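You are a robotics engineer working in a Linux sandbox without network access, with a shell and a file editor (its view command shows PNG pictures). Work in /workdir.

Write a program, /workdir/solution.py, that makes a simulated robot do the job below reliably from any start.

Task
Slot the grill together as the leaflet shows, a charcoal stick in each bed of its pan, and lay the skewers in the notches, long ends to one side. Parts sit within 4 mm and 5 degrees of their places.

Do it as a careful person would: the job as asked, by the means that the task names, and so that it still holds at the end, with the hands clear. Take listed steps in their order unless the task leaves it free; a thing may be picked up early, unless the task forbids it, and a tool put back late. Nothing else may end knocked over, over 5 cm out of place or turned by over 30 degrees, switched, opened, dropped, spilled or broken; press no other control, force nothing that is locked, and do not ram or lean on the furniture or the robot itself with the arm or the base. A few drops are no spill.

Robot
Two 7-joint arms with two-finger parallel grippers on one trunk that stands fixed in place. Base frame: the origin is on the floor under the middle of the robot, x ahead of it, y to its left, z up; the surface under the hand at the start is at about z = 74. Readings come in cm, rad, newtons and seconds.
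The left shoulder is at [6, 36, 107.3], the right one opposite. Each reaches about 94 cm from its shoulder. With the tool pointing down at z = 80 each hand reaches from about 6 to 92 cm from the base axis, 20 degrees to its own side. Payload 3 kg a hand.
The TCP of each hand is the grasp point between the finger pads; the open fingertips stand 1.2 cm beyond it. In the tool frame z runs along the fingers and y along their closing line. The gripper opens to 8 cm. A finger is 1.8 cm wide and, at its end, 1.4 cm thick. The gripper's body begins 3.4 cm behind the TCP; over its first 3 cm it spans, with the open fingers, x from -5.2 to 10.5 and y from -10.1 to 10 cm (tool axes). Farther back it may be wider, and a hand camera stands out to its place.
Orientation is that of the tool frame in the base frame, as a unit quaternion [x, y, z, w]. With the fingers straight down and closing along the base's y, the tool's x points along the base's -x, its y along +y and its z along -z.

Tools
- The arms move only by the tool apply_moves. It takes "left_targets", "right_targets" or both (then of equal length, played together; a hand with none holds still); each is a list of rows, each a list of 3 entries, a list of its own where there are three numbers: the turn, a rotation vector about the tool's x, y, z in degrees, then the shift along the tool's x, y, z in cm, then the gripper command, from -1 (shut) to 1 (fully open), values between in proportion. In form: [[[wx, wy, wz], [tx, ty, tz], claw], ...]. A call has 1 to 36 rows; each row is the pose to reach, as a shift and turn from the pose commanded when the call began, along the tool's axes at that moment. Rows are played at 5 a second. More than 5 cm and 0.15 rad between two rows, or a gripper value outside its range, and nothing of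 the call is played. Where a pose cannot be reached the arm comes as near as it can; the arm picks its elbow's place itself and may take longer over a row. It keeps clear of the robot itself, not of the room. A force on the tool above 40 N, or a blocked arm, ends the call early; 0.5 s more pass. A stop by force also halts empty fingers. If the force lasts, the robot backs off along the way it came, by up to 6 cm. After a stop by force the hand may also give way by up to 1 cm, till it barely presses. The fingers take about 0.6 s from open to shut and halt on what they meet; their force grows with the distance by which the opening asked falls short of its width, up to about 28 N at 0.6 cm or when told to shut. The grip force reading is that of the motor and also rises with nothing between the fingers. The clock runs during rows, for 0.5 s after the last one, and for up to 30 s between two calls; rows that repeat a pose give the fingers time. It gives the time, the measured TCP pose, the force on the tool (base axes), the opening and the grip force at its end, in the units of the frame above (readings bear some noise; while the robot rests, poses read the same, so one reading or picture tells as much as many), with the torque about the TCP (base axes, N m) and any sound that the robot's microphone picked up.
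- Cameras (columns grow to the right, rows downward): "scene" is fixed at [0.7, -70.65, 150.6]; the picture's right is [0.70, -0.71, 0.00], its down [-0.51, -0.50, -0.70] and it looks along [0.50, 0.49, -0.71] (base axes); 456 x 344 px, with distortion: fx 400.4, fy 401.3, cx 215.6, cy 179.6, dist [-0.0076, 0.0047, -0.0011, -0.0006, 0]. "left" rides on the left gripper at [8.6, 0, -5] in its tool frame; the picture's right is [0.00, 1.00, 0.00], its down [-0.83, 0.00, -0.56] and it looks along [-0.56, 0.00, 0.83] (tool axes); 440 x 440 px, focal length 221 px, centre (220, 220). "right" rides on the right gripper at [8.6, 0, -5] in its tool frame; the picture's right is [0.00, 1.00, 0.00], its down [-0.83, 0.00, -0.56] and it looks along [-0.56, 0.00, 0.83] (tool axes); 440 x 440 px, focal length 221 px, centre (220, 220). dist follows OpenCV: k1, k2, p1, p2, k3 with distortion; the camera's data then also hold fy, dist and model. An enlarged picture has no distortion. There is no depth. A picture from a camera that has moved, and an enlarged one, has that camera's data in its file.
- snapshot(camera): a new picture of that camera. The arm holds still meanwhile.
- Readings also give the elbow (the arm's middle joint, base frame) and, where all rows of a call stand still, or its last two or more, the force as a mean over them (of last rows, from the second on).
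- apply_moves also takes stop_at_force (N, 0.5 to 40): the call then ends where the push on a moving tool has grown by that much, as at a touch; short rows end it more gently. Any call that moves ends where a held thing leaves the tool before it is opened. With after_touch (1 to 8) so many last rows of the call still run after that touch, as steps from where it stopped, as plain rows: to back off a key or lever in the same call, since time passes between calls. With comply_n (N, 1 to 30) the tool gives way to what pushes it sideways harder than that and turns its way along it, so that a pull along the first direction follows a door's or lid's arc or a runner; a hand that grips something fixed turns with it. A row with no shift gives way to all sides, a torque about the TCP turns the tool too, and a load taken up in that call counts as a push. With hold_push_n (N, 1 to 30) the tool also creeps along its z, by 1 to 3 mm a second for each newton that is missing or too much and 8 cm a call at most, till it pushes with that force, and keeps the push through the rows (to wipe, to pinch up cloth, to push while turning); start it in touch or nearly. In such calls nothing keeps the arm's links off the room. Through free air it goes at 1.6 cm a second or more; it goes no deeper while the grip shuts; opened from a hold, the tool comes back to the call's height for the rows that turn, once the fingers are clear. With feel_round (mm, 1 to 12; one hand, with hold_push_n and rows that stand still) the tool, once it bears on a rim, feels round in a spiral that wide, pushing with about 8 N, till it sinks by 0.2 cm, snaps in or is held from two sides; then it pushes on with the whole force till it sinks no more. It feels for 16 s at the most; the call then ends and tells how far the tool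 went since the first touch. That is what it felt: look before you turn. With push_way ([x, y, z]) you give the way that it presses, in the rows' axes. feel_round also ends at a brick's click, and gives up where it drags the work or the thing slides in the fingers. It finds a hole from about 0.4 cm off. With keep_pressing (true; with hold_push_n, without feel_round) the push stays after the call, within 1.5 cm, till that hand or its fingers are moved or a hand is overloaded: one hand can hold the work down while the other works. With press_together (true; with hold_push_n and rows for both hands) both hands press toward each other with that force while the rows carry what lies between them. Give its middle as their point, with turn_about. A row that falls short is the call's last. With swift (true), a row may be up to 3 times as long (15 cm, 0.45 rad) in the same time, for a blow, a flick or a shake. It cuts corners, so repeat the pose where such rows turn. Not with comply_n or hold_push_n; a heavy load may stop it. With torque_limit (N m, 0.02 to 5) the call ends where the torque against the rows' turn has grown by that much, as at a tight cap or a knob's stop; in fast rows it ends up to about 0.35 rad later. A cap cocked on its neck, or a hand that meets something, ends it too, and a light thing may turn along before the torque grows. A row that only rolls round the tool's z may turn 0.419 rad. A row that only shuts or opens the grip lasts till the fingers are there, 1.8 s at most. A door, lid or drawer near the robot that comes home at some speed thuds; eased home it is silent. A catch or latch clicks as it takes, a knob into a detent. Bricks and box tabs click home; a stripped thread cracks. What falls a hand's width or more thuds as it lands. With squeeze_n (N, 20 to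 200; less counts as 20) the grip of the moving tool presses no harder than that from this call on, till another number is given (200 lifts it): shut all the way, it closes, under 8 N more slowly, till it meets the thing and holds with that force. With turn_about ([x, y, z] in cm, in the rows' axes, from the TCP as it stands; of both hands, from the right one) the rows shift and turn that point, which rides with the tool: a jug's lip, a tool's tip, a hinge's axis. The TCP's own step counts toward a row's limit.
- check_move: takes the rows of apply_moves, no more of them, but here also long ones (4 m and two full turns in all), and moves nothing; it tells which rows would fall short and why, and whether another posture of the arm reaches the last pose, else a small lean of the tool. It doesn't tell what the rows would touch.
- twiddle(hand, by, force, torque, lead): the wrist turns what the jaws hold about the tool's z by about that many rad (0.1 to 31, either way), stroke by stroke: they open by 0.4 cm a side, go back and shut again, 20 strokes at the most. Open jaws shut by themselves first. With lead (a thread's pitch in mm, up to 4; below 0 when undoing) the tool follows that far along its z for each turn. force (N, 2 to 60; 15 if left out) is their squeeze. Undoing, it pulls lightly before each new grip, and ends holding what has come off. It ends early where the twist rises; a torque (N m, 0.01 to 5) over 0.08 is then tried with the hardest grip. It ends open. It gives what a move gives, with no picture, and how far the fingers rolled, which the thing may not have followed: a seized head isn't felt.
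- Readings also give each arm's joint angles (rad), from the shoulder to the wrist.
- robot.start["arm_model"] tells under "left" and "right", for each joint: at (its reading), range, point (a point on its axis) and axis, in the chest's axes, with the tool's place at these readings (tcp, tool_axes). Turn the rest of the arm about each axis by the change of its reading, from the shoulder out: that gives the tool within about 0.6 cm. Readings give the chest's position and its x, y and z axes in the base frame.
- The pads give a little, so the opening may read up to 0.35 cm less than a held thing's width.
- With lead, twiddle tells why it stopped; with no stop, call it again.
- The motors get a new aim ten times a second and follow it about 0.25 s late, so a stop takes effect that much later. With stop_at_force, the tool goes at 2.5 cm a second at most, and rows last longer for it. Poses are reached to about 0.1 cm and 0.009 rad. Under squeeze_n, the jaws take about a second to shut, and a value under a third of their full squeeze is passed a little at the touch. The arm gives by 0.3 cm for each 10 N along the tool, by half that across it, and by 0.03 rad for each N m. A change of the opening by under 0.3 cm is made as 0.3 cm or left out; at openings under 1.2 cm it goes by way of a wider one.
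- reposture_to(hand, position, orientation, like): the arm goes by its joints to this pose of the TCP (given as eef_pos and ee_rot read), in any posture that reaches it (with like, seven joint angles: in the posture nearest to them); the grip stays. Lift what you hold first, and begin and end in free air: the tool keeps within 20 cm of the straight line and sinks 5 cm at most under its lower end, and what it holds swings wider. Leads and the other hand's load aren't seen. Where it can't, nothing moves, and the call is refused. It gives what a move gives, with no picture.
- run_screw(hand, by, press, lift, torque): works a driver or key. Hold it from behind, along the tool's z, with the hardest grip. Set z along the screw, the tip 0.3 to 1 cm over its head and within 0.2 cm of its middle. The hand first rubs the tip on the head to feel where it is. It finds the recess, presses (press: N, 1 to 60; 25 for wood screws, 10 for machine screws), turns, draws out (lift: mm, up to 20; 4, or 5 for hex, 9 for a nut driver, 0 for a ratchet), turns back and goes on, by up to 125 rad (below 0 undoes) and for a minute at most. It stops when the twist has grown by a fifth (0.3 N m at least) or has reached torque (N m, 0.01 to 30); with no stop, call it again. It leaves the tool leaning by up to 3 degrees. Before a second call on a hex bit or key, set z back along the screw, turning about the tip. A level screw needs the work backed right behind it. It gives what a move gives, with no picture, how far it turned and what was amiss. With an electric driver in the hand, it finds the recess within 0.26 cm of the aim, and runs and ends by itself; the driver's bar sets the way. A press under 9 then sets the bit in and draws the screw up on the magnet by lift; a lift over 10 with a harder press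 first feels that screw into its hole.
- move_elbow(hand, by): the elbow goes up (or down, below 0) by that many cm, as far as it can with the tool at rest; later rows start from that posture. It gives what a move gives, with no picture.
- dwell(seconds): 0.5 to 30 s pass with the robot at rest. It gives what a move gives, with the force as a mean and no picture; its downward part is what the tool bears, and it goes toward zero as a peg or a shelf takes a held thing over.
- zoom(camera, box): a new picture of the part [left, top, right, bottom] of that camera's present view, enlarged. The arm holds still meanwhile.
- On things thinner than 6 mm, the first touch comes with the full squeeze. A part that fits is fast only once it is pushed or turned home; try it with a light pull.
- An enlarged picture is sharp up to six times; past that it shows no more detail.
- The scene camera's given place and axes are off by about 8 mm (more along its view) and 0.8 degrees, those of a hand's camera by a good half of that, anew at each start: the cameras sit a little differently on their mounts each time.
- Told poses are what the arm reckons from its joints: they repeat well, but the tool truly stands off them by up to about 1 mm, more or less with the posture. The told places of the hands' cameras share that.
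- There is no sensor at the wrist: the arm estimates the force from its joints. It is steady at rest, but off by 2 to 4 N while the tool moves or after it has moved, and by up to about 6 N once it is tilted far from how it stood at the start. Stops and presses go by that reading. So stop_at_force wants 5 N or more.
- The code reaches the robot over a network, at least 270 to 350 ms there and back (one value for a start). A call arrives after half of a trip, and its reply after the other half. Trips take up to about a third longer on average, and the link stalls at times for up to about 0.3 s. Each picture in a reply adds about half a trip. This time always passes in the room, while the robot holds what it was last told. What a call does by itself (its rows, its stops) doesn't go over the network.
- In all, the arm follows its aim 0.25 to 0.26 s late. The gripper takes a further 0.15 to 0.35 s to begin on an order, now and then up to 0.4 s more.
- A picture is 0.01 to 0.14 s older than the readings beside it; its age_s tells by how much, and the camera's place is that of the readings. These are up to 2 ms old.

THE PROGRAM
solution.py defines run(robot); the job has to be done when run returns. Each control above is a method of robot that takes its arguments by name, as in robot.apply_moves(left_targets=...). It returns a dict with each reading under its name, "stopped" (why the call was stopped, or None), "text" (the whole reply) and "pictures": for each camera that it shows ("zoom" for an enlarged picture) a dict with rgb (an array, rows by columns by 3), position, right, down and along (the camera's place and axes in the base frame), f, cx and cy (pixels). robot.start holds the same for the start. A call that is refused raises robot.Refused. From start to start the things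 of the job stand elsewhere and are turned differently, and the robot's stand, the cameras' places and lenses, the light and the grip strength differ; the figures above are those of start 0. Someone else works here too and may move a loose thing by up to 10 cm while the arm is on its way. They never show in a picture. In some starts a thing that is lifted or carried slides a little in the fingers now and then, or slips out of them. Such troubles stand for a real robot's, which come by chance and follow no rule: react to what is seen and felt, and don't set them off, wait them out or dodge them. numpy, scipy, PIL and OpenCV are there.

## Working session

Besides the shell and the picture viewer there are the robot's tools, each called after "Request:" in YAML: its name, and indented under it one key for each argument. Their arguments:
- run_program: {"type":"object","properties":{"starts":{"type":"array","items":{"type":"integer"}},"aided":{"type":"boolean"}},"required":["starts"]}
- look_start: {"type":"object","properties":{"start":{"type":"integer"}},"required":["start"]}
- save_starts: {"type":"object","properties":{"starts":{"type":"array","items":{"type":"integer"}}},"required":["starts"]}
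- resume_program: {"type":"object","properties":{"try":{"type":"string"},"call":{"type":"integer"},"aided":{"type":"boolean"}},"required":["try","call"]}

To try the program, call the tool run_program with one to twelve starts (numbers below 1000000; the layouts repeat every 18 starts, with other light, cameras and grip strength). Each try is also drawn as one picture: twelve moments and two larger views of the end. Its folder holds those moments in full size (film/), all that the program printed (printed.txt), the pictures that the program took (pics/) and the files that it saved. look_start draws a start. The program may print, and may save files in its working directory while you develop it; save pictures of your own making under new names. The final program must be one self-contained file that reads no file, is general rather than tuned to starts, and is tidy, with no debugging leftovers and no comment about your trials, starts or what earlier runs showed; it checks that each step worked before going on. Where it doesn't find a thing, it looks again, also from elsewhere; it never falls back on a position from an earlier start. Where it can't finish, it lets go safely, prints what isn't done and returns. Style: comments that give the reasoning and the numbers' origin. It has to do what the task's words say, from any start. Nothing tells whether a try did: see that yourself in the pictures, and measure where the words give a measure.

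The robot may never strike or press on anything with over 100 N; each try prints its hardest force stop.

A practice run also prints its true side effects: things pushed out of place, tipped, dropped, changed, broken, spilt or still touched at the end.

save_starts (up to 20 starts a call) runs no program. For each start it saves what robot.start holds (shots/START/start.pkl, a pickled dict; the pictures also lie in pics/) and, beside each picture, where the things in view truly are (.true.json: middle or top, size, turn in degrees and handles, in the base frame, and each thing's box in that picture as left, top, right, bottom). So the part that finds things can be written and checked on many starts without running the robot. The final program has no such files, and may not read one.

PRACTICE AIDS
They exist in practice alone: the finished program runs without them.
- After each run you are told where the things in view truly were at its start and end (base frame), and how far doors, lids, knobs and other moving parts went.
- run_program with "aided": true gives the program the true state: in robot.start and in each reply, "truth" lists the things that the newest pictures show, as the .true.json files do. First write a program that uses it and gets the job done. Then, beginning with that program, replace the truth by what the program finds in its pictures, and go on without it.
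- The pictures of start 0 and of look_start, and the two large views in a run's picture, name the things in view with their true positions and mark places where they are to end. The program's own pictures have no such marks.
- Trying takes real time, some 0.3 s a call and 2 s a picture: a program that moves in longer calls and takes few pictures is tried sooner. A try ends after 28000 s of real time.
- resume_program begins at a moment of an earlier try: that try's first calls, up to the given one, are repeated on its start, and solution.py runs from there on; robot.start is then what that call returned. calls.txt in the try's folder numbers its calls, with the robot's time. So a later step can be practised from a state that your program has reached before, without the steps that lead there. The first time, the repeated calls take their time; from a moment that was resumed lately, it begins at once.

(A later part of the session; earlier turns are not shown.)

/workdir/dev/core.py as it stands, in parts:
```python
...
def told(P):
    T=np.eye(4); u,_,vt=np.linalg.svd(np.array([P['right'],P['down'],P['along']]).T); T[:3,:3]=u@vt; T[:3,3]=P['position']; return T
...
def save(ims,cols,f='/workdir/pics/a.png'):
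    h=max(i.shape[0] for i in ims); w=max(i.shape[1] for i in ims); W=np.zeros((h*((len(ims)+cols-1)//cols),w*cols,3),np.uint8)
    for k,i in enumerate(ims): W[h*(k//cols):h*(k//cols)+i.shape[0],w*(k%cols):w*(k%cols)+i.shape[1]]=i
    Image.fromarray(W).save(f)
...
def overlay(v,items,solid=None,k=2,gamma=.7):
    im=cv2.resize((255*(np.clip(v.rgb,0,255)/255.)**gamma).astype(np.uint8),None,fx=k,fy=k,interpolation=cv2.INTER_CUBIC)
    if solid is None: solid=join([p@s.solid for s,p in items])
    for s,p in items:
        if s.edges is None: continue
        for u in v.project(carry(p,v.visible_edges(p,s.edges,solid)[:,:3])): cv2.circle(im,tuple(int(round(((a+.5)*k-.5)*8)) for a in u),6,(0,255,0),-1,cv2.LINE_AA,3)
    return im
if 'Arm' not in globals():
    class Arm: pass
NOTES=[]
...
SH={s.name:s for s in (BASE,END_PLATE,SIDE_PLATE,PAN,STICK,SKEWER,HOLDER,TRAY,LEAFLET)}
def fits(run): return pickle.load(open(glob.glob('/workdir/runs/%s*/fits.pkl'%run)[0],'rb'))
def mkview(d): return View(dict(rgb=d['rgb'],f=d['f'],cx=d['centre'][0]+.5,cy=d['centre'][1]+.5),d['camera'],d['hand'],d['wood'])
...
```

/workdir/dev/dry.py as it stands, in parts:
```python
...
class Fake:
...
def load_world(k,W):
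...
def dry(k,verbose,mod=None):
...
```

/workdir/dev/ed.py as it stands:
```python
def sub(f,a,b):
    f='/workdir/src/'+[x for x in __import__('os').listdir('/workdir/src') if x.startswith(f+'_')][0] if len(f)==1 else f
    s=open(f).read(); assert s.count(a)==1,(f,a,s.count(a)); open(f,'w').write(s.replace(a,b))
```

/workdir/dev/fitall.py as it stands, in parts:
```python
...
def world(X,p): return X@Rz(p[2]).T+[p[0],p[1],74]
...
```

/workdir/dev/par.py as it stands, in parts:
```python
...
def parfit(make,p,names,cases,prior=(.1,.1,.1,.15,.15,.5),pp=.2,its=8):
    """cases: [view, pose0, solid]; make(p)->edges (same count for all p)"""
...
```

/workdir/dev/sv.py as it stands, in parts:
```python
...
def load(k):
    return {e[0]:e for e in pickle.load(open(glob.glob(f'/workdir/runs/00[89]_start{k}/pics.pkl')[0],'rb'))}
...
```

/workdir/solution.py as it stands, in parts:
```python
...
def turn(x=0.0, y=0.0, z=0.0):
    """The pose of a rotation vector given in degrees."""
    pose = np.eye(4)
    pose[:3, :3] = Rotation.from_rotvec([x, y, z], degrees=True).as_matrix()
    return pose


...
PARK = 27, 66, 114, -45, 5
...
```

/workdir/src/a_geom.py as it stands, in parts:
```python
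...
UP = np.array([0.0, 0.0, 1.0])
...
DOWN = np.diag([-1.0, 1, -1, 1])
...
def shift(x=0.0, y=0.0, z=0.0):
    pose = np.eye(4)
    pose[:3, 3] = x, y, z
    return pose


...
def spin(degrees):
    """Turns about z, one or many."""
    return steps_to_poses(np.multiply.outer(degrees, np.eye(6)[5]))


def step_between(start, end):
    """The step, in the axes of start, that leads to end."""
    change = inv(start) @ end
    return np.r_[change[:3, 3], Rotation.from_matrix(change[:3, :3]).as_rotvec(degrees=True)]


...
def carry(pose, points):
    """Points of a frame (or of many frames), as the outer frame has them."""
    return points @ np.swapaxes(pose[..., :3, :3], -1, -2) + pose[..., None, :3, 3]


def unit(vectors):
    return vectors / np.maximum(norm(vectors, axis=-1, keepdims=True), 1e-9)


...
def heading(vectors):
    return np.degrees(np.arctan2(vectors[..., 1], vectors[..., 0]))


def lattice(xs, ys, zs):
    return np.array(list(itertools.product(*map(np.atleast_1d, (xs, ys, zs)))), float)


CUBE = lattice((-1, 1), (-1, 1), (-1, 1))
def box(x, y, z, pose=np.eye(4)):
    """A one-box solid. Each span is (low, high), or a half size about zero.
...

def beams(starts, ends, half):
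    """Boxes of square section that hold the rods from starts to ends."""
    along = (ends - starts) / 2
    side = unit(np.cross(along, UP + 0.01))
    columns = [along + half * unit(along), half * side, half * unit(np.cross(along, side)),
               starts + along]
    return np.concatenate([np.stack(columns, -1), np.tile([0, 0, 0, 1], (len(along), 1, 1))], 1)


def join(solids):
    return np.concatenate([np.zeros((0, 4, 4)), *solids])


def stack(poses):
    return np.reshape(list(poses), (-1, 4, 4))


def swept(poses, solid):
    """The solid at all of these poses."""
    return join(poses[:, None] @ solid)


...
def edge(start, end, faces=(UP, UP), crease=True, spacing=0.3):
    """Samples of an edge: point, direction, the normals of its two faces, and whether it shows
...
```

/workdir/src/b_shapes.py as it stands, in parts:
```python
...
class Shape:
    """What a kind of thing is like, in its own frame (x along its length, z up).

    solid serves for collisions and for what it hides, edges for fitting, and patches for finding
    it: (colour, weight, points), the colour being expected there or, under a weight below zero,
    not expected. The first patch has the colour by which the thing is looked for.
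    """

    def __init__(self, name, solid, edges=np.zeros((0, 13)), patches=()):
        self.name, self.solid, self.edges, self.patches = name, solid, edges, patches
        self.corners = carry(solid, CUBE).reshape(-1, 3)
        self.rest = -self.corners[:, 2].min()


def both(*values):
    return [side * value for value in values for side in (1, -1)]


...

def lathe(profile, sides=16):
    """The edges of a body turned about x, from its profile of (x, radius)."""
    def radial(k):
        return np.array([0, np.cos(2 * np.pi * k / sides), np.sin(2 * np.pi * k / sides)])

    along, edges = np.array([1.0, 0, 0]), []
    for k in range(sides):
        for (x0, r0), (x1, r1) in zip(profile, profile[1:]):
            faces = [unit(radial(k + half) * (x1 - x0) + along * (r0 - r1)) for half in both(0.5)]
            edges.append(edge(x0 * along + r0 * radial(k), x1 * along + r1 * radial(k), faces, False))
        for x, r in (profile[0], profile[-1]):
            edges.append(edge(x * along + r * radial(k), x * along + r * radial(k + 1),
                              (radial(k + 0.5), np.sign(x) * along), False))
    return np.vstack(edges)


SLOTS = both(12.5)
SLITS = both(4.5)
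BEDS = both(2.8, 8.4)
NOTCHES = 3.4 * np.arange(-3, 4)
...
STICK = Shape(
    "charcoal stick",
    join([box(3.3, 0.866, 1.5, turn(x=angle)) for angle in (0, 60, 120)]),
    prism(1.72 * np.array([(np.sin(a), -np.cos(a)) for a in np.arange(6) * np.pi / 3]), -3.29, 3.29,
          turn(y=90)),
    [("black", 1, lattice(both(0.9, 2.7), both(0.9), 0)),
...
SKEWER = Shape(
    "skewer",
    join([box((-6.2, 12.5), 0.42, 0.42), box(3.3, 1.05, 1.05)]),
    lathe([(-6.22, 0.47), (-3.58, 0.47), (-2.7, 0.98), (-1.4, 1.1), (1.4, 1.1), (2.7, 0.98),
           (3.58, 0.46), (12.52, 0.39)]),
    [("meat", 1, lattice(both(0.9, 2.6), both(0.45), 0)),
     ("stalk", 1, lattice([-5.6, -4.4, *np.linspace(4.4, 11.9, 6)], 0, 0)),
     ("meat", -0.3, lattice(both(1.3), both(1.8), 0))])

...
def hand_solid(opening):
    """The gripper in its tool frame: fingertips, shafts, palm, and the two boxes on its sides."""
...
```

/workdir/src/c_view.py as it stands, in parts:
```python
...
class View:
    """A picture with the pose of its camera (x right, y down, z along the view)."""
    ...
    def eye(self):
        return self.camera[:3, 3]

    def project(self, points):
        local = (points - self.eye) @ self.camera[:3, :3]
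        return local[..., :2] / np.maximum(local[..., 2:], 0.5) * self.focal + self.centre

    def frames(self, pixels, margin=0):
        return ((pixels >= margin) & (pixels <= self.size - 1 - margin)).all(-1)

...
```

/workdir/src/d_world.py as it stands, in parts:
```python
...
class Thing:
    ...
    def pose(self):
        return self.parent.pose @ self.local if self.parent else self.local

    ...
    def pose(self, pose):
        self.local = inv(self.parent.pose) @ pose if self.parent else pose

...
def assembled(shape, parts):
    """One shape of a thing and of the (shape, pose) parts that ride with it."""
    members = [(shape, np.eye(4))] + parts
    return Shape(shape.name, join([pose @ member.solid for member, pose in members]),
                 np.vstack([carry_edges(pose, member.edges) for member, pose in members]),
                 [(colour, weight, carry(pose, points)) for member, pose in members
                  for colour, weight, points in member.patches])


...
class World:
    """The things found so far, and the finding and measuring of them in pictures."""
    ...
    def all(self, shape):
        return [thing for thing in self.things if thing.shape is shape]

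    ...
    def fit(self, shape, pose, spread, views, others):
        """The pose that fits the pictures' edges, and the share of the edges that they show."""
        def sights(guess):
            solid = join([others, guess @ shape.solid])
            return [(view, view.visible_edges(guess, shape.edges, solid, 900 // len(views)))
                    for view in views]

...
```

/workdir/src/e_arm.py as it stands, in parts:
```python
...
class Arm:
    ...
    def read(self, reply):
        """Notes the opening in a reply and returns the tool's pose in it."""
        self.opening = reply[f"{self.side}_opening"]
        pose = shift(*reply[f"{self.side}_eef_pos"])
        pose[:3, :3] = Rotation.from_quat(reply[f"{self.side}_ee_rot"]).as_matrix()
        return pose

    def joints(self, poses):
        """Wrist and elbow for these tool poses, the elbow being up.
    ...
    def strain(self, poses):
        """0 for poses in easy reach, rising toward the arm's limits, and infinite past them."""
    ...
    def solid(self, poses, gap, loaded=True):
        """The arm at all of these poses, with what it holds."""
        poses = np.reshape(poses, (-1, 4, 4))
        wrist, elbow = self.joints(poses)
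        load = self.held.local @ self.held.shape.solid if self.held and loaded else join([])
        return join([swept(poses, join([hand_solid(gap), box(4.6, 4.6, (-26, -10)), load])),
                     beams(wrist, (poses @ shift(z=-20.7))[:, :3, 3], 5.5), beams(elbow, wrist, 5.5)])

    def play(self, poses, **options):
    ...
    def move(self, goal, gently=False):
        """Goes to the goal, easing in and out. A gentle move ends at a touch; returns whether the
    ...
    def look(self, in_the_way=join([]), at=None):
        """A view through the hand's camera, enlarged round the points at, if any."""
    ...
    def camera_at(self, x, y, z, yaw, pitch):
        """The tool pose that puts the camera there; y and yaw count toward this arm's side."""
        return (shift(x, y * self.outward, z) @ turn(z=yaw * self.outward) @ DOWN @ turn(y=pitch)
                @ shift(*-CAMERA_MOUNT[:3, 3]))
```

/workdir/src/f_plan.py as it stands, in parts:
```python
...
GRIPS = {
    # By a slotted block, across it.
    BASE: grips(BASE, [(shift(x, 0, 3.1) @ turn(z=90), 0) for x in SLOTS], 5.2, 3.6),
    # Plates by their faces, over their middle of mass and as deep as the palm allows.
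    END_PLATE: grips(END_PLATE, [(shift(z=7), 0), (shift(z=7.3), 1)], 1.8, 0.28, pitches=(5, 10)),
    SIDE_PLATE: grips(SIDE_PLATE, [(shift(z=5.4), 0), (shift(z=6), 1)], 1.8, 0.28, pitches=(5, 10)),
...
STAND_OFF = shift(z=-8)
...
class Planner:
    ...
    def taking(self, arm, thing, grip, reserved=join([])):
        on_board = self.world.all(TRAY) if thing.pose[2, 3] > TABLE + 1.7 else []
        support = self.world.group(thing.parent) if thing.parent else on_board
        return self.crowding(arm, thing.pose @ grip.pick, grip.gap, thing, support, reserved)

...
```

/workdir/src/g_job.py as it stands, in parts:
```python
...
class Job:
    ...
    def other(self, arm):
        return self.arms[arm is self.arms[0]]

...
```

View /workdir/pics/a.png

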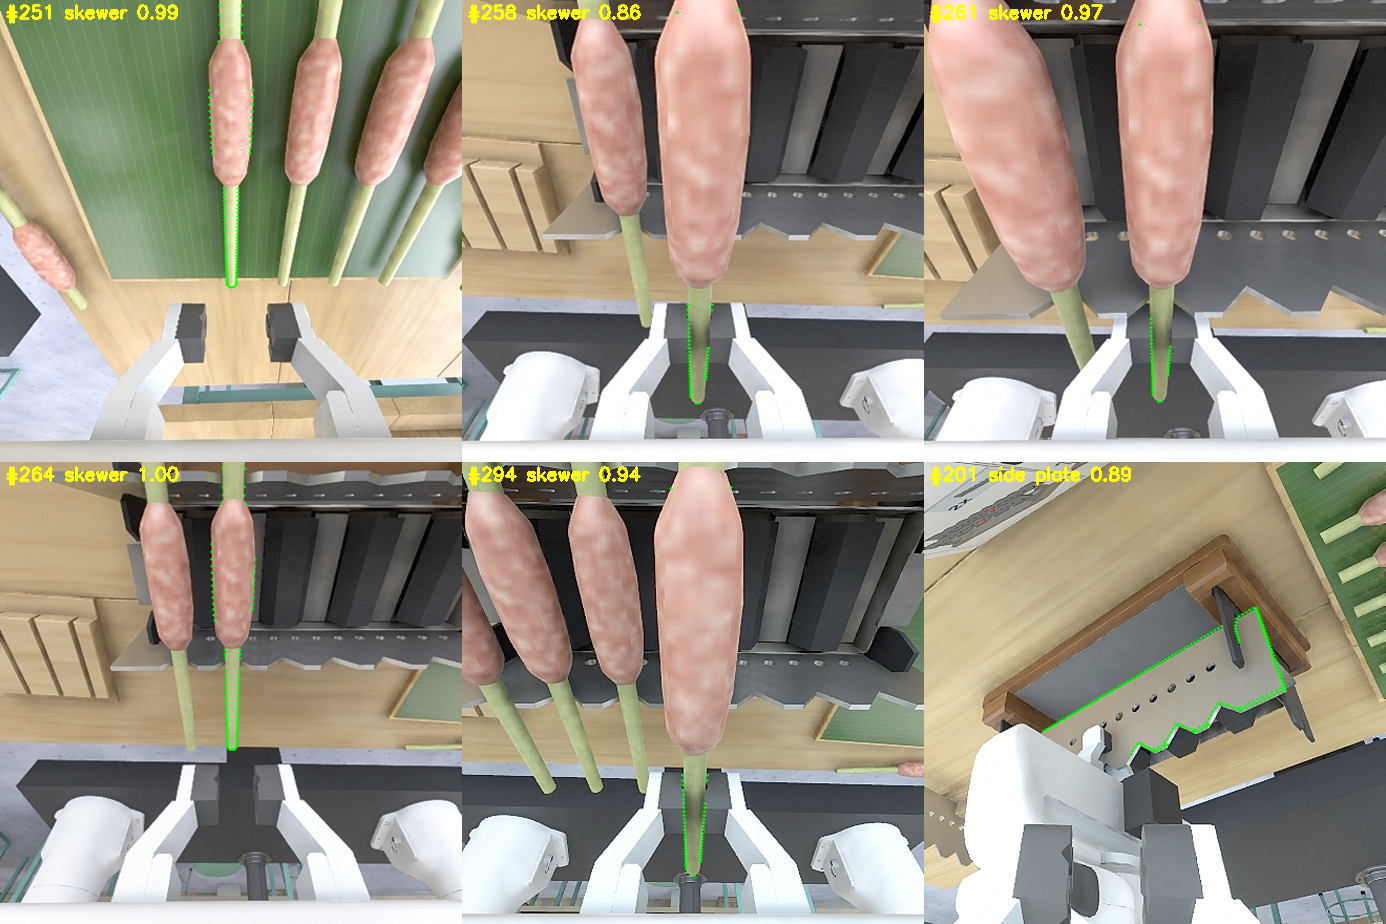

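```bash
cd /workdir && python - <<'E'
exec(open('/workdir/dev/ed.py').read())
s=open('src/b_shapes.py').read()
a=s.index('def lathe'); b=s.index('SLOTS = both')
s=s[:a]+'''def lathe(profile, sides=16):
    """The edges of a body turned about x, from its profile of (x, radius)."""
    def round_x(x, radius, k):
        angle = 2 * np.pi * k / sides
        return np.array([x, radius * np.cos(angle), radius * np.sin(angle)])

    slopes = [(r0 - r1, x1 - x0) for (x0, r0), (x1, r1) in itertools.pairwise(profile)]
    normals = unit(np.array([(-1, 0), *slopes, (1, 0)]))
    edges = []
    for k, (n, point) in itertools.product(range(sides), enumerate(profile)):
        edges.append(edge(round_x(*point, k), round_x(*point, k + 1),
                          [round_x(*normal, k + 0.5) for normal in normals[n:n + 2]], False))
        if n:
            edges.append(edge(round_x(*profile[n - 1], k), round_x(*point, k),
                              [round_x(*normals[n], k + half) for half in both(0.5)], False))
    return np.vstack(edges)


'''+s[b:]
open('src/b_shapes.py','w').write(s)
sub('b','''    def __init__(self, name, solid, edges=np.zeros((0, 13)), patches=()):
        self.name, self.solid, self.edges, self.patches = name, solid, edges, patches
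''','''    def __init__(self, name, solid, edges=np.zeros((0, 13)), patches=(), core=None):
        self.name, self.solid, self.edges, self.patches = name, solid, edges, patches
        self.core = solid if core is None else core
''')
sub('b','''not expected. The first patch has the colour by which the thing is looked for.
''','''not expected. The first patch has the colour by which the thing is looked for. A round thing
    has a core, inside its surface, for what it hides of itself.
''')
sub('b','''lattice(both(1.3), both(1.8), 0))])''','''lattice(both(1.3), both(1.8), 0))],
    core=box(3, 0.68, 0.68))''')
sub('d','guess @ shape.solid])','guess @ shape.core])')
sub('d','''for colour, weight, points in member.patches])''','''for colour, weight, points in member.patches],
                 join([pose @ member.core for member, pose in members]))''')
E
cat >> dev/par.py <<'E'
MID={"base": (0, 0, 2), "end plate": (0, 0, 5), "side plate": (0, 0, 3.8), "pan": (0, 0, 1.2), "charcoal stick": (0, 0, 0), "skewer": (3.15, 0, 0)}
TN={"base": "grill base", "end plate": "grill end plate", "side plate": "notched side plate", "pan": "charcoal pan", "charcoal stick": "charcoal stick", "skewer": "pork skewer"}
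def terr(F,q=None):
    q=F['pose'] if q is None else q; m=(q@shift(*MID[F['name']]))[:3,3]
    c=[np.array(t['centre']) for t in F['truth'] if t['name']==TN[F['name']]]
    return m-min(c,key=lambda c:norm(c-m)) if c else np.full(3,9.)
E
python - <<'E'
exec(open('/workdir/dev/par.py').read())
FS=fits('012_start12')+fits('012_start10')
import functools
P0=[6.22,.47,3.58,.47,2.7,.98,1.4,1.1,12.52,.39]
def prof(p): s,rs,m,rm,a,ra,b,rb,l,rl=p; return [(-s,rs),(-m,rm),(-a,ra),(-b,rb),(b,rb),(a,ra),(m,rm),(l,rl)]
E0=lathe(prof(P0)); x0,r0=np.array(prof(P0)).T
def make(p):
    x,r=np.array(prof(p)).T; E=E0.copy(); E[:,1:3]*=(np.interp(E0[:,0],x0,r)/np.interp(E0[:,0],x0,r0))[:,None]; E[:,0]=np.interp(E0[:,0],x0,x); return E
cases=[]
for F in FS:
    if len(F['views'])==1 and F['name']=='skewer' and norm(terr(F))<1:
        q=shift(*(-terr(F)+[.05,0,-.05]))@F['pose']; q=shift(*q[:3,3])@spin(heading(q[:3,0]))
        cases.append([mkview(F['views'][0]),q,(lambda q,o=F['others']:join([o,q@SKEWER.core])),F])
p,poses=parfit(make,P0,'s rs m rm a ra b rb l rl',[c[:3] for c in cases],prior=(.07,.07,.07,.01,.7,.7))
for c,q in zip(cases,poses): print(c[3]['n'],terr(c[3],q),step_between(c[1],q)[4:])
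S=Shape('p',SKEWER.solid,make(p))
save([overlay(cases[i][0],[(S,poses[i])],cases[i][2](poses[i]),1.05) for i in (4,5,6,7,13,14)],3)
E
```

```text
{'s': 6.22, 'rs': 0.46, 'm': 3.62, 'rm': 0.46, 'a': 2.66, 'ra': 1.0, 'b': 1.21, 'rb': 1.06, 'l': 12.51, 'rl': 0.39} inl 0.89
234 [ 0.1   0.02 -0.  ] [0.49 0.08]
242 [-0.01 -0.08 -0.11] [-0.93  0.02]
245 [ 0.01  0.03 -0.11] [-0.26 -0.02]
248 [-0.01  0.02 -0.01] [0.1  0.08]
251 [ 0.09 -0.01 -0.01] [0.43 0.08]
258 [ 0.05 -0.01 -0.12] [-0.52  0.09]
261 [ 0.01 -0.05 -0.06] [-0.2   0.15]
264 [ 0.03  0.03 -0.02] [0.13 0.08]
268 [ 0.09 -0.06 -0.01] [-0.    0.07]
276 [-0.01 -0.04 -0.04] [-0.34 -0.14]
279 [-0.03 -0.02 -0.03] [-0.49 -0.09]
282 [-0.   -0.01  0.  ] [-0.09  0.09]
286 [ 0.1  -0.04 -0.02] [0.05 0.08]
294 [-0.04 -0.08 -0.05] [-1.27 -0.17]
297 [-0.   -0.07 -0.02] [-0.14 -0.11]
300 [ 0.01 -0.02  0.01] [-0.05  0.09]
304 [ 0.08 -0.05 -0.02] [0.09 0.07]
312 [ 0.06 -0.11 -0.04] [-0.47 -0.1 ]
315 [ 0.04 -0.1  -0.09] [-0.16 -0.07]
318 [ 0.05 -0.   -0.02] [-0.06  0.09]
323 [ 0.11  0.03 -0.03] [ 0.24 -0.07]
330 [ 0.05  0.01 -0.08] [-0.95  0.16]
333 [ 0.05 -0.02 -0.07] [-0.25  0.25]
336 [ 0.06  0.01 -0.03] [ 0.09 -0.09]
31 [0.16 0.04 0.07] [0.05 0.18]
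39 [ 0.09  0.05 -0.16] [-0.08 -0.08]
44 [ 0.09  0.05 -0.01] [-0.14  0.06]
```

View /workdir/pics/a.png

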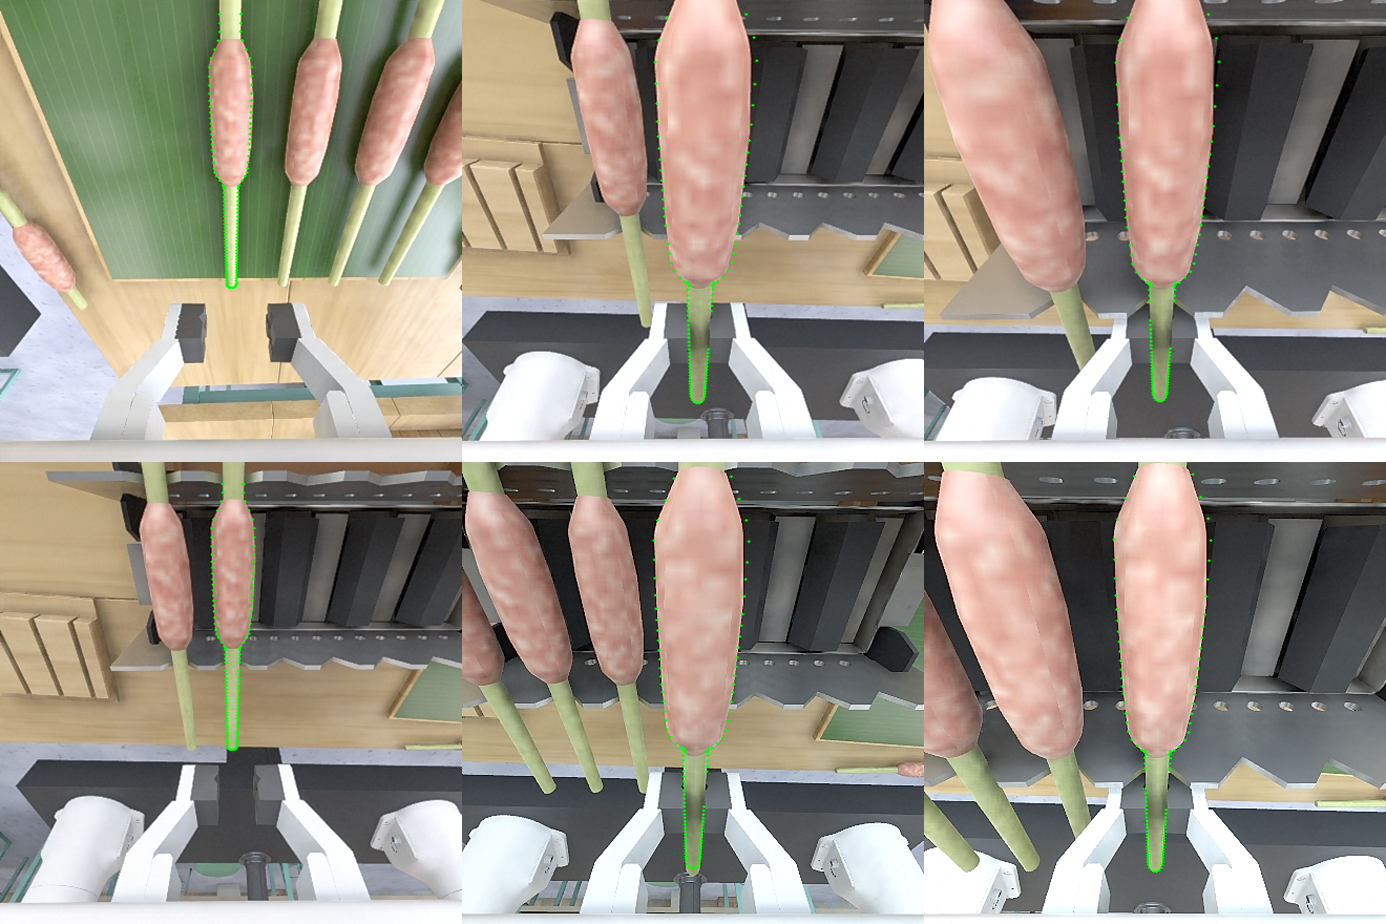

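```bash
cd /workdir && python - <<'E'
exec(open('/workdir/dev/ed.py').read())
sub('b','''    lathe([(-6.22, 0.47), (-3.58, 0.47), (-2.7, 0.98), (-1.4, 1.1), (1.4, 1.1), (2.7, 0.98),
           (3.58, 0.46), (12.52, 0.39)]),''','''    lathe([(-6.22, 0.46), (-3.62, 0.46), (-2.66, 0.99), (-1.2, 1.06), (1.2, 1.06), (2.66, 0.99),
           (3.62, 0.46), (12.51, 0.39)]),''')
E
cat > dev/refit.py <<'E'
exec(open('/workdir/dev/par.py').read())
W=World(); name=sys.argv[1]
for run in sys.argv[2:]:
    for F in fits(run):
        if name in F['name'] and len(F['views'])<=2 and norm(terr(F))<1:
            q,s=W.fit(SH[F['name']],F['guess'],F['spread'],[mkview(v) for v in F['views']],F['others'])
            print(F['n'],'z%.0f'%q[2,3],terr(F),'%.2f'%F['support'],'->',terr(F,q),'%.2f'%s,'tilt',np.degrees(q[2,:2]).round(1))
E
python dev/refit.py skewer 012_start12 012_start10
```

```text
234 z76 [0.12 0.01 0.04] 0.99 -> [0.11 0.02 0.08] 0.92 tilt [-1.5  0. ]
242 z91 [-0.18 -0.09 -0.06] 0.88 -> [-0.05 -0.08 -0.13] 0.85 tilt [1.2 0. ]
245 z87 [-0.19  0.02 -0.15] 0.95 -> [-0.12  0.03 -0.19] 0.79 tilt [0.6 0. ]
248 z88 [-0.06  0.   -0.04] 1.00 -> [-0.05  0.02  0.04] 0.90 tilt [-0.6 -0. ]
251 z76 [ 0.11 -0.03  0.  ] 0.99 -> [ 0.09 -0.03  0.05] 0.92 tilt [-1.4  0. ]
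258 z92 [-0.19 -0.03 -0.08] 0.86 -> [-0.03 -0.01 -0.19] 0.80 tilt [0.9 0. ]
261 z88 [-0.36 -0.08 -0.17] 0.97 -> [-0.   -0.05 -0.05] 0.87 tilt [ 0.2 -0. ]
264 z88 [-0.03  0.02 -0.07] 1.00 -> [-0.01  0.03  0.02] 0.90 tilt [-0.5 -0. ]
268 z76 [ 0.1  -0.09 -0.  ] 1.00 -> [ 0.09 -0.1   0.06] 0.93 tilt [-0.6 -0. ]
276 z92 [-0.1  -0.03  0.01] 0.96 -> [-0.08 -0.03 -0.06] 0.88 tilt [ 0.4 -0. ]
279 z88 [-0.1  -0.01  0.01] 0.94 -> [-0.08 -0.01 -0.05] 0.90 tilt [ 0.6 -0. ]
282 z88 [-0.04 -0.02  0.05] 1.00 -> [-0.03 -0.01  0.09] 0.92 tilt [-0.5  0. ]
286 z76 [ 0.11 -0.04 -0.02] 1.00 -> [ 0.1  -0.05  0.05] 0.93 tilt [-0.6  0. ]
294 z92 [-0.2  -0.07  0.25] 0.94 -> [-0.06 -0.08 -0.02] 0.88 tilt [ 3.2 -0. ]
297 z88 [-0.09 -0.06  0.05] 0.98 -> [-0.05 -0.06 -0.05] 0.83 tilt [0.2 0. ]
300 z88 [-0.03 -0.04  0.05] 0.99 -> [-0.02 -0.02  0.09] 0.92 tilt [-0.6 -0. ]
304 z76 [ 0.09 -0.07 -0.04] 0.98 -> [ 0.08 -0.08  0.03] 0.91 tilt [-0.7  0. ]
312 z92 [ 0.03 -0.1  -0.04] 0.96 -> [ 0.03 -0.1  -0.07] 0.83 tilt [0.7 0. ]
315 z88 [ 0.05 -0.09 -0.13] 0.98 -> [ 0.01 -0.1  -0.11] 0.85 tilt [0.3 0. ]
318 z88 [ 0.08 -0.01  0.01] 1.00 -> [ 0.06 -0.    0.08] 0.92 tilt [-0.3 -0. ]
323 z75 [ 0.12  0.07 -0.03] 0.89 -> [ 0.11  0.06 -0.01] 0.85 tilt [-0.6  0. ]
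330 z92 [-0.   -0.01 -0.04] 0.84 -> [ 0.01  0.   -0.1 ] 0.87 tilt [1.2 0. ]
333 z87 [ 0.   -0.06 -0.07] 0.81 -> [ 0.01 -0.04 -0.11] 0.79 tilt [ 0.4 -0. ]
336 z88 [ 0.03  0.02 -0.06] 1.00 -> [0.06 0.01 0.01] 0.90 tilt [-0.3  0. ]
31 z75 [0.14 0.22 0.02] 0.99 -> [0.17 0.07 0.17] 0.89 tilt [-2.3 -0. ]
39 z77 [ 0.59  0.04 -0.16] 0.86 -> [ 0.14  0.05 -0.11] 0.81 tilt [2.5 0. ]
44 z75 [ 0.34  0.06 -0.18] 0.91 -> [0.17 0.06 0.06] 0.93 tilt [-0.5 -0. ]
```

```bash
cd /workdir && cat > dev/t4.py <<'E'
import sys; sys.argv=sys.argv[:1]+sys.argv[1:]
src=open('/workdir/dev/dry.py').read().split("if __name__")[0]; exec(src)
for k in map(int,sys.argv[1:]):
    R=Fake(k); J=Job(R); load_world(k,J.world); P=J.planner
    for t in J.world.all(STICK):
        d=min(norm((t.pose[:3,3]-a.shoulder)[:2]) for a in J.arms)
        if d<80: continue
        print(k,t.pose[:3,3],'%.0f'%heading(t.pose[:3,0]),'d %.1f'%d)
        for a in J.arms:
            G=GRIPS[STICK]; picks=t.pose@stack(g.pick for g in G); s=a.strain(picks); s2=a.strain(picks@STAND_OFF); c=s+s2+[g.cost for g in G]
            o=[i for i in np.argsort(c) if np.isfinite(c[i])]
            ok=[(i,P.taking(a,t,G[i])) for i in o]; ok2=[(i,x) for i,x in ok if np.isfinite(x)]
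            print('  ',a.side,len(o),len(ok2),[('%.1f'%c[i],'%.1f'%x,step_between(DOWN,G[i].pick).round(1).tolist()) for i,x in ok2[:2]])
E
python dev/t4.py 1 6 15 16; python - <<'E'
exec(open('/workdir/dev/core.py').read())
for k in (0,1,6,15):
    print(k,[(n[:5],p[:2,3].round(0).tolist(),round(heading(p[:3,0]))) for n,p in pickle.load(open(f'/workdir/dev/w{k}.pkl','rb')) if 'end' not in n and 'side' not in n])
E
```

```text
1 [86.26  5.58 75.48] 43 d 85.8
   left 29 12 [('9.4', '0.0', [1.5, 0.1, -0.5, 57.7, 6.1, -158.4]), ('9.5', '0.5', [0.3, 0.1, -0.5, 44.2, 9.8, -149.3])]
   right 5 2 [('10.6', '0.7', [2.6, 0.1, -0.5, 57.7, 6.1, -158.4]), ('13.1', '0.0', [2.6, 0.2, -0.5, 53.4, 11.8, -146.7])]
6 [83.14  4.53 75.49] 133 d 83.3
   left 112 17 [('5.4', '0.0', [-0.2, 0.0, -0.6, 1.7, 15.9, -11.9]), ('6.3', '2.1', [0.9, 0.0, -0.6, 23.4, -2.5, 166.5])]
   right 5 0 []
6 [89.09 25.37 75.5 ] 88 d 83.8
   left 16 12 [('4.5', '0.0', [-0.0, 0.1, -0.4, 15.7, 15.7, -89.0]), ('4.5', '0.0', [-0.0, 0.1, -0.4, 15.7, -15.7, 89.0])]
   right 0 0 []
15 [92.41 18.17 75.48] -147 d 88.2
   left 16 0 []
   right 0 0 []
15 [88.13 47.87 75.49] 88 d 83.0
   left 43 32 [('4.4', '0.0', [-0.0, 0.9, -0.4, 7.9, -7.9, 89.8]), ('4.5', '0.0', [-0.0, 0.1, -0.4, 15.7, -15.7, 89.0])]
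   right 0 0 []
15 [93.33 36.24 75.5 ] 43 d 87.3
   left 32 0 []
   right 0 0 []
16 [85.84  3.4  75.49] 176 d 86.2
   left 97 22 [('3.9', '0.0', [-0.3, 0.0, -0.6, 0.0, 25.0, 0.0]), ('4.1', '0.0', [-0.3, 0.0, -0.5, 0.0, 33.0, 0.0])]
   right 14 0 []
0 [('base', [55.0, -15.0], -90), ('leafl', [71.0, -35.0], -90), ('plate', [51.0, 10.0], 7), ('pan', [41.0, -14.0], 84), ('skewe', [57.0, -33.0], 180), ('skewe', [29.0, -21.0], 81), ('skewe', [61.0, -47.0], -93), ('skewe', [57.0, -47.0], -93), ('skewe', [52.0, -47.0], -93), ('skewe', [44.0, -46.0], -93), ('skewe', [35.0, -45.0], -93), ('skewe', [48.0, -49.0], 177), ('charc', [60.0, 35.0], -2), ('charc', [54.0, 24.0], 162), ('charc', [77.0, 0.0], 49), ('charc', [32.0, 13.0], -79)]
1 [('base', [68.0, -4.0], 95), ('leafl', [82.0, -31.0], -92), ('plate', [57.0, 23.0], 4), ('pan', [47.0, -2.0], 73), ('skewe', [53.0, -33.0], -86), ('skewe', [62.0, -32.0], -86), ('skewe', [49.0, -33.0], -86), ('skewe', [58.0, -33.0], -86), ('skewe', [45.0, -34.0], -86), ('skewe', [71.0, -32.0], -86), ('skewe', [66.0, -32.0], -86), ('skewe', [58.0, -36.0], -176), ('charc', [86.0, 6.0], 43), ('charc', [78.0, 18.0], 109), ('charc', [47.0, 39.0], -137), ('charc', [83.0, 39.0], -7)]
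6 [('base', [75.0, -12.0], -179), ('leafl', [84.0, -43.0], -93), ('plate', [62.0, 12.0], -2), ('pan', [49.0, -14.0], 86), ('skewe', [67.0, -28.0], -23), ('skewe', [68.0, -44.0], -77), ('skewe', [73.0, -43.0], -77), ('skewe', [60.0, -46.0], -77), ('skewe', [56.0, -47.0], -77), ('skewe', [52.0, -48.0], -77), ('skewe', [48.0, -49.0], -77), ('skewe', [61.0, -49.0], -167), ('charc', [61.0, 32.0], -114), ('charc', [44.0, 9.0], 0), ('charc', [83.0, 5.0], 133), ('charc', [89.0, 25.0], 88)]
15 [('base', [73.0, 2.0], 86), ('leafl', [93.0, -30.0], -96), ('plate', [68.0, 28.0], -4), ('pan', [56.0, 1.0], -106), ('skewe', [55.0, -28.0], -92), ('skewe', [59.0, -28.0], -92), ('skewe', [64.0, -29.0], -92), ('skewe', [68.0, -29.0], -92), ('skewe', [72.0, -29.0], -92), ('skewe', [77.0, -29.0], -92), ('skewe', [86.0, -29.0], -81), ('skewe', [68.0, -32.0], 178), ('charc', [92.0, 18.0], -147), ('charc', [88.0, 48.0], 88), ('charc', [58.0, 44.0], 155), ('charc', [93.0, 36.0], 43)]
```

```bash
cd /workdir && python - <<'E'
exec(open('/workdir/dev/ed.py').read())
s=open('src/a_geom.py').read()
a=s.index('def beams'); b=s.index('def join')
s=s[:a]+'''def frames(origins, along, across):
    """Poses with their x along and their y across, which are square to each other."""
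    x, y = unit(along), unit(across)
    poses = np.tile(np.eye(4), (len(origins), 1, 1))
    poses[:, :3] = np.stack([x, y, np.cross(x, y), origins], -1)
    return poses


'''+s[b:]
open('src/a_geom.py','w').write(s)
sub('e','''        return join([swept(poses, join([hand_solid(gap), box(4.6, 4.6, (-26, -10)), load])),
                     beams(wrist, (poses @ shift(z=-20.7))[:, :3, 3], 5.5), beams(elbow, wrist, 5.5)])
''','''        hinge = np.cross(poses[:, :3, 2], wrist - elbow)
        to_hand = (poses @ shift(z=-20.7))[:, :3, 3] - wrist
        return join([swept(poses, join([hand_solid(gap), box(4.5, 4.5, (-26, -10)), load])),
                     swept(frames(wrist, to_hand, np.cross(poses[:, :3, 2], to_hand)), WRIST_LINK),
                     swept(frames(wrist, np.cross(hinge, UP), hinge), WRIST),
                     swept(frames(wrist, elbow - wrist, hinge), FOREARM)])
''')
sub('e','''class Arm:''','''# The links from the wrist's middle: x toward the hand, level, and toward the elbow. y runs along
# the wrist's hinge; the forearm holds it from its right side and so stands out there.
WRIST_LINK = box((0, 9), 4.6, 4.6)
WRIST = box(5, (-13, 4.8), 5)
FOREARM = join([box((0, 20), (-13, -3), 4), box((16, 44), 6.5, 6.5)])


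class Arm:''')
E
python - <<'E'
exec(open('/workdir/dev/core.py').read())
FS=fits('012_start12')
ims=[]
class R: start=pickle.load(open('/workdir/shots/12/start.pkl','rb'))
s,calls=pickle.load(open(glob.glob('runs/012_start12/rec.pkl')[0],'rb'))
def draw(v,sol):
    im=(255*(v.rgb/255)**.7).astype(np.uint8); im=cv2.resize(im,None,fx=1.5,fy=1.5)
    for c in carry(sol,CUBE):
        if ((c-v.eye)@v.camera[:3,2]).min()<1: continue
        u=v.project(c)*1.5
        for i in range(8):
            for b in (1,2,4):
                if not i&b: cv2.line(im,tuple(map(int,u[i])),tuple(map(int,u[i|b])),(255,0,0),1)
    return im
for k in (0,4,5,12):
    R.start=pickle.load(open(f'/workdir/shots/{k}/start.pkl','rb')); P=R.start['pictures']['scene']; v=View(P,told(P)); A=[Arm(R,h) for h in ('left','right')]
    ims.append(draw(v,join([a.solid(a.pose,8) for a in A])))
save(ims,2)
a=A[0]; w,e=a.joints(a.pose); print(unit(np.cross(a.pose[:3,2],w-e)))
E
```

```text
[ 0.11 -0.99  0.  ]
```

View /workdir/pics/a.png

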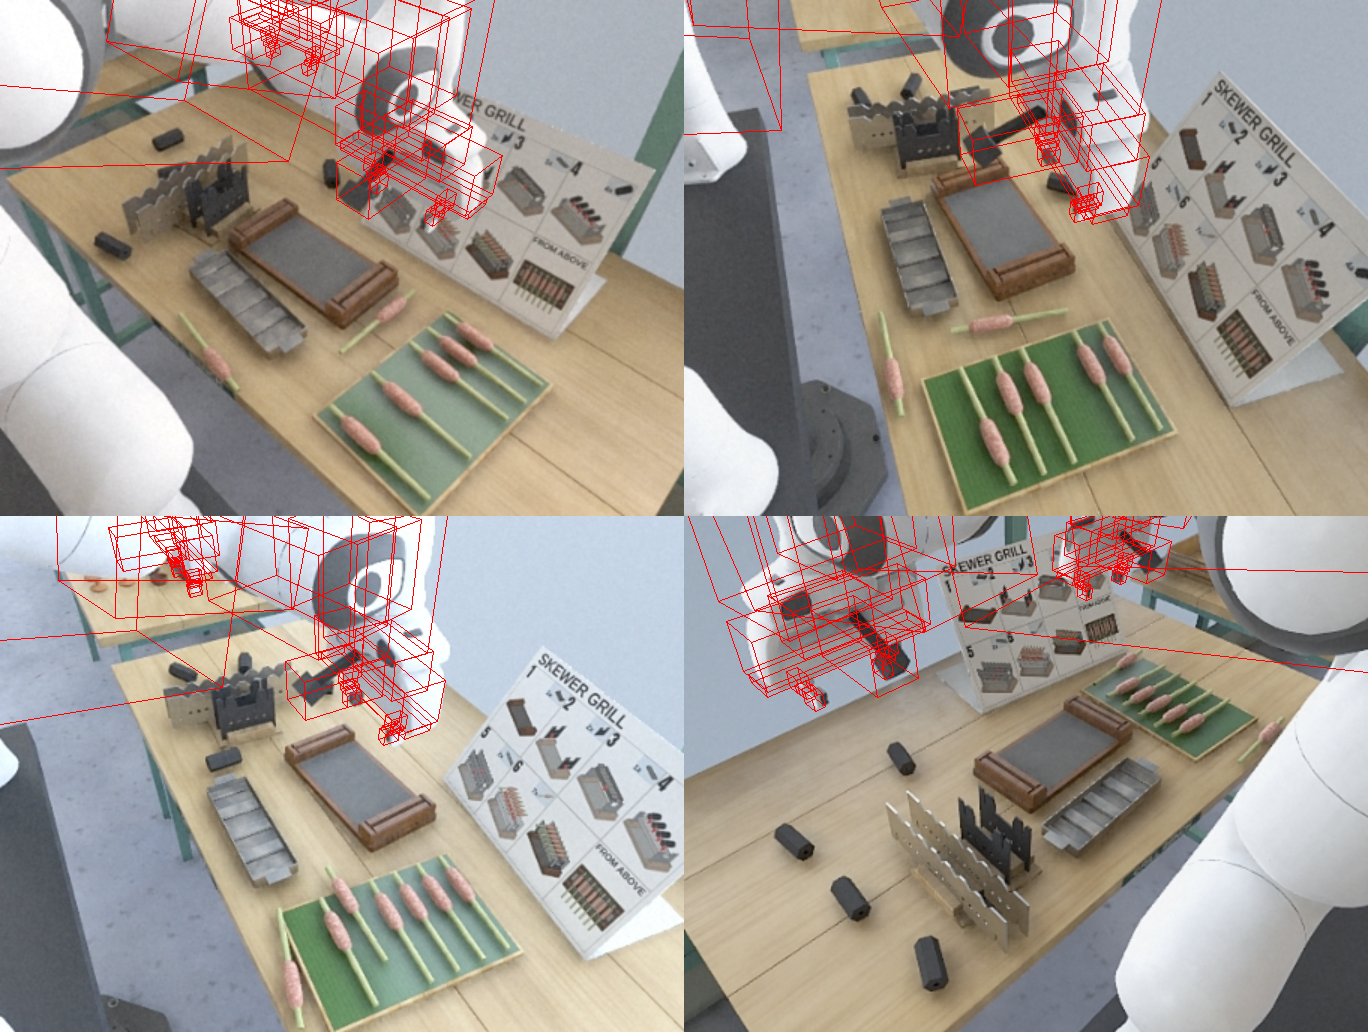

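```bash
cd /workdir && sed -i 's/holds it from its right side/holds it from the left/' src/e_arm.py && cat src/[a-z]_*.py > solution.py && cat >> solution.py <<'E'

def run(robot):
    import pickle
    J=Job(robot); out=[]
    for a in J.arms[::-1]: a.move(a.camera_at(*PARK))
    for a in J.arms:
        o=J.other(a); s=a.outward
        a.move(shift(88,22*s,104)@DOWN@turn(y=33)@turn(z=0))
        for st in ((64,20,112,-90,50),(48,14,112,-60,50)):
            o.move(o.camera_at(*st)); v=o.look(); r=robot.dwell(seconds=0.5)
            out.append((a.side,a.pose,r[a.side+'_elbow'],r[a.side+'_joint angles'],v.rgb,v.camera))
        o.move(o.camera_at(*PARK)); a.move(a.camera_at(*PARK))
    pickle.dump(out,open('out.pkl','wb'))
E
```

```text
(no output)
```

Request:
run_program:
  starts: [15]

```text
start 15: the program crashed; ended at 15 s after 3 calls; force stops 0; side effects: none; picture: runs/014_start15/film.png
truly, at the start (base frame, cm): grill base middle [73.3, 1.8, 76.0], turned -94.0 degrees; grill end plate middle [67.6, 25.9, 79.8], turned -94.0 degrees; notched side plate middle [68.2, 33.9, 78.6], turned -4.0 degrees; grill end plate middle [67.3, 21.9, 79.8], turned -94.0 degrees; notched side plate middle [67.9, 29.9, 78.6], turned -4.0 degrees; charcoal pan middle [55.7, 0.4, 75.2], turned -106.0 degrees; charcoal stick middle [58.2, 43.8, 75.5], turned 65.0 degrees; charcoal stick middle [92.6, 18.0, 75.5], turned 123.0 degrees; charcoal stick middle [93.6, 36.2, 75.5], turned 133.0 degrees; charcoal stick middle [88.3, 47.8, 75.5], turned -2.0 degrees; pork skewer middle [54.9, -31.6, 76.1], turned -2.0 degrees; pork skewer middle [59.2, -31.7, 76.1], turned -2.0 degrees; pork skewer middle [63.5, -31.9, 76.1], turned -2.0 degrees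; pork skewer middle [67.8, -32.0, 76.1], turned -2.0 degrees; pork skewer middle [72.1, -32.1, 76.1], turned -2.0 degrees; pork skewer middle [76.4, -32.3, 76.1], turned -2.0 degrees
truly, at the end (base frame, cm): grill base middle [73.3, 1.8, 76.0], turned -94.0 degrees; grill end plate middle [67.6, 25.9, 79.8], turned -94.0 degrees; notched side plate middle [68.2, 33.9, 78.6], turned -4.0 degrees; grill end plate middle [67.3, 21.9, 79.8], turned -94.0 degrees; notched side plate middle [67.9, 29.9, 78.6], turned -4.0 degrees; charcoal pan middle [55.7, 0.4, 75.2], turned -106.0 degrees; charcoal stick middle [58.2, 43.8, 75.5], turned 65.0 degrees; charcoal stick middle [92.6, 18.0, 75.5], turned 123.0 degrees; charcoal stick middle [93.6, 36.2, 75.5], turned 133.0 degrees; charcoal stick middle [88.3, 47.8, 75.5], turned -2.0 degrees; pork skewer middle [54.9, -31.6, 76.1], turned -2.0 degrees; pork skewer middle [59.2, -31.7, 76.1], turned -2.0 degrees; pork skewer middle [63.5, -31.9, 76.1], turned -2.0 degrees; pork skewer middle [67.8, -32.0, 76.1], turned -2.0 degrees; pork skewer middle [72.1, -32.1, 76.1], turned -2.0 degrees; pork skewer middle [76.4, -32.3, 76.1], turned -2.0 degrees
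Traceback (most recent call last):
  File "solution.py", line 1486, in run
    a.move(shift(88,22*s,104)@DOWN@turn(y=33)@turn(z=0))
    ~~~~~~^^^^^^^^^^^^^^^^^^^^^^^^^^^^^^^^^^^^^^^^^^^^^^
  File "solution.py", line 906, in move
    raise Trouble(f"the {self.side} arm did not get where it was sent")
<run_path>.Trouble: the left arm did not get where it was sent
```

```bash
cd /workdir && cat > dev/t5.py <<'E'
exec(open('/workdir/dev/core.py').read())
class R: start=pickle.load(open('/workdir/shots/15/start.pkl','rb'))
def draw(v,sol):
    im=(255*(v.rgb/255)**1.3).astype(np.uint8); im=cv2.resize(im,None,fx=1.5,fy=1.5)
    for c in carry(sol,CUBE):
        if ((c-v.eye)@v.camera[:3,2]).min()<1: continue
        cv2.polylines(im,[cv2.convexHull((v.project(c)*1.5).astype(np.int32))],True,(255,0,0),1)
    return im
ims=[]
for side,pose,el,q,rgb,cam in pickle.load(open(glob.glob('runs/014*/out.pkl')[0],'rb')):
    a=Arm(R,side); v=View(dict(rgb=rgb,f=221,cx=220,cy=220),cam); print(q,np.array(el)-a.joints(pose)[1]); ims.append(draw(v,a.solid(pose,8)[6:]))
save(ims,2)
E
python dev/t5.py
```

```text
Traceback (most recent call last):
  File "/workdir/dev/t5.py", line 10, in <module>
    for side,pose,el,q,rgb,cam in pickle.load(open(glob.glob('runs/014*/out.pkl')[0],'rb')):
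                                                   ~~~~~~~~~~~~~~~~~~~~~~~~~~~~~~^^^
IndexError: list index out of range
```

View /workdir/pics/a.png

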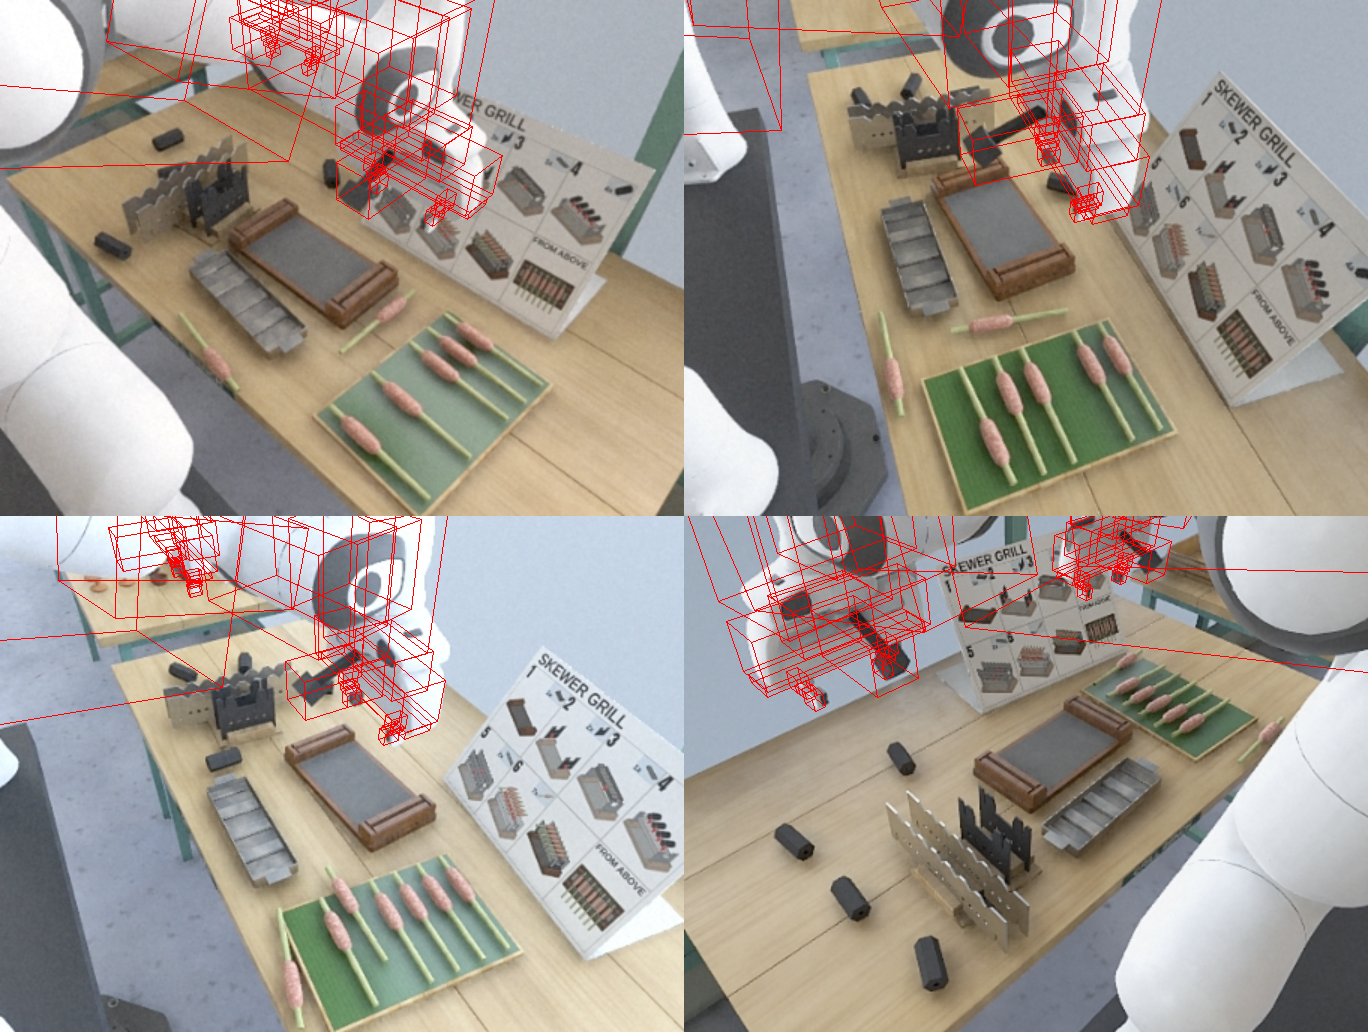

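```bash
cd /workdir && sed -i 's/DOWN@turn(y=33)@turn(z=0)/DOWN@turn(y=-33)/; s/((64,20,112,-90,50),(48,14,112,-60,50))/((62,20,115,-90,-35),(48,20,115,-60,-35))/' solution.py && sed -i "s/014\*/015*/" dev/t5.py
```

```text
(no output)
```

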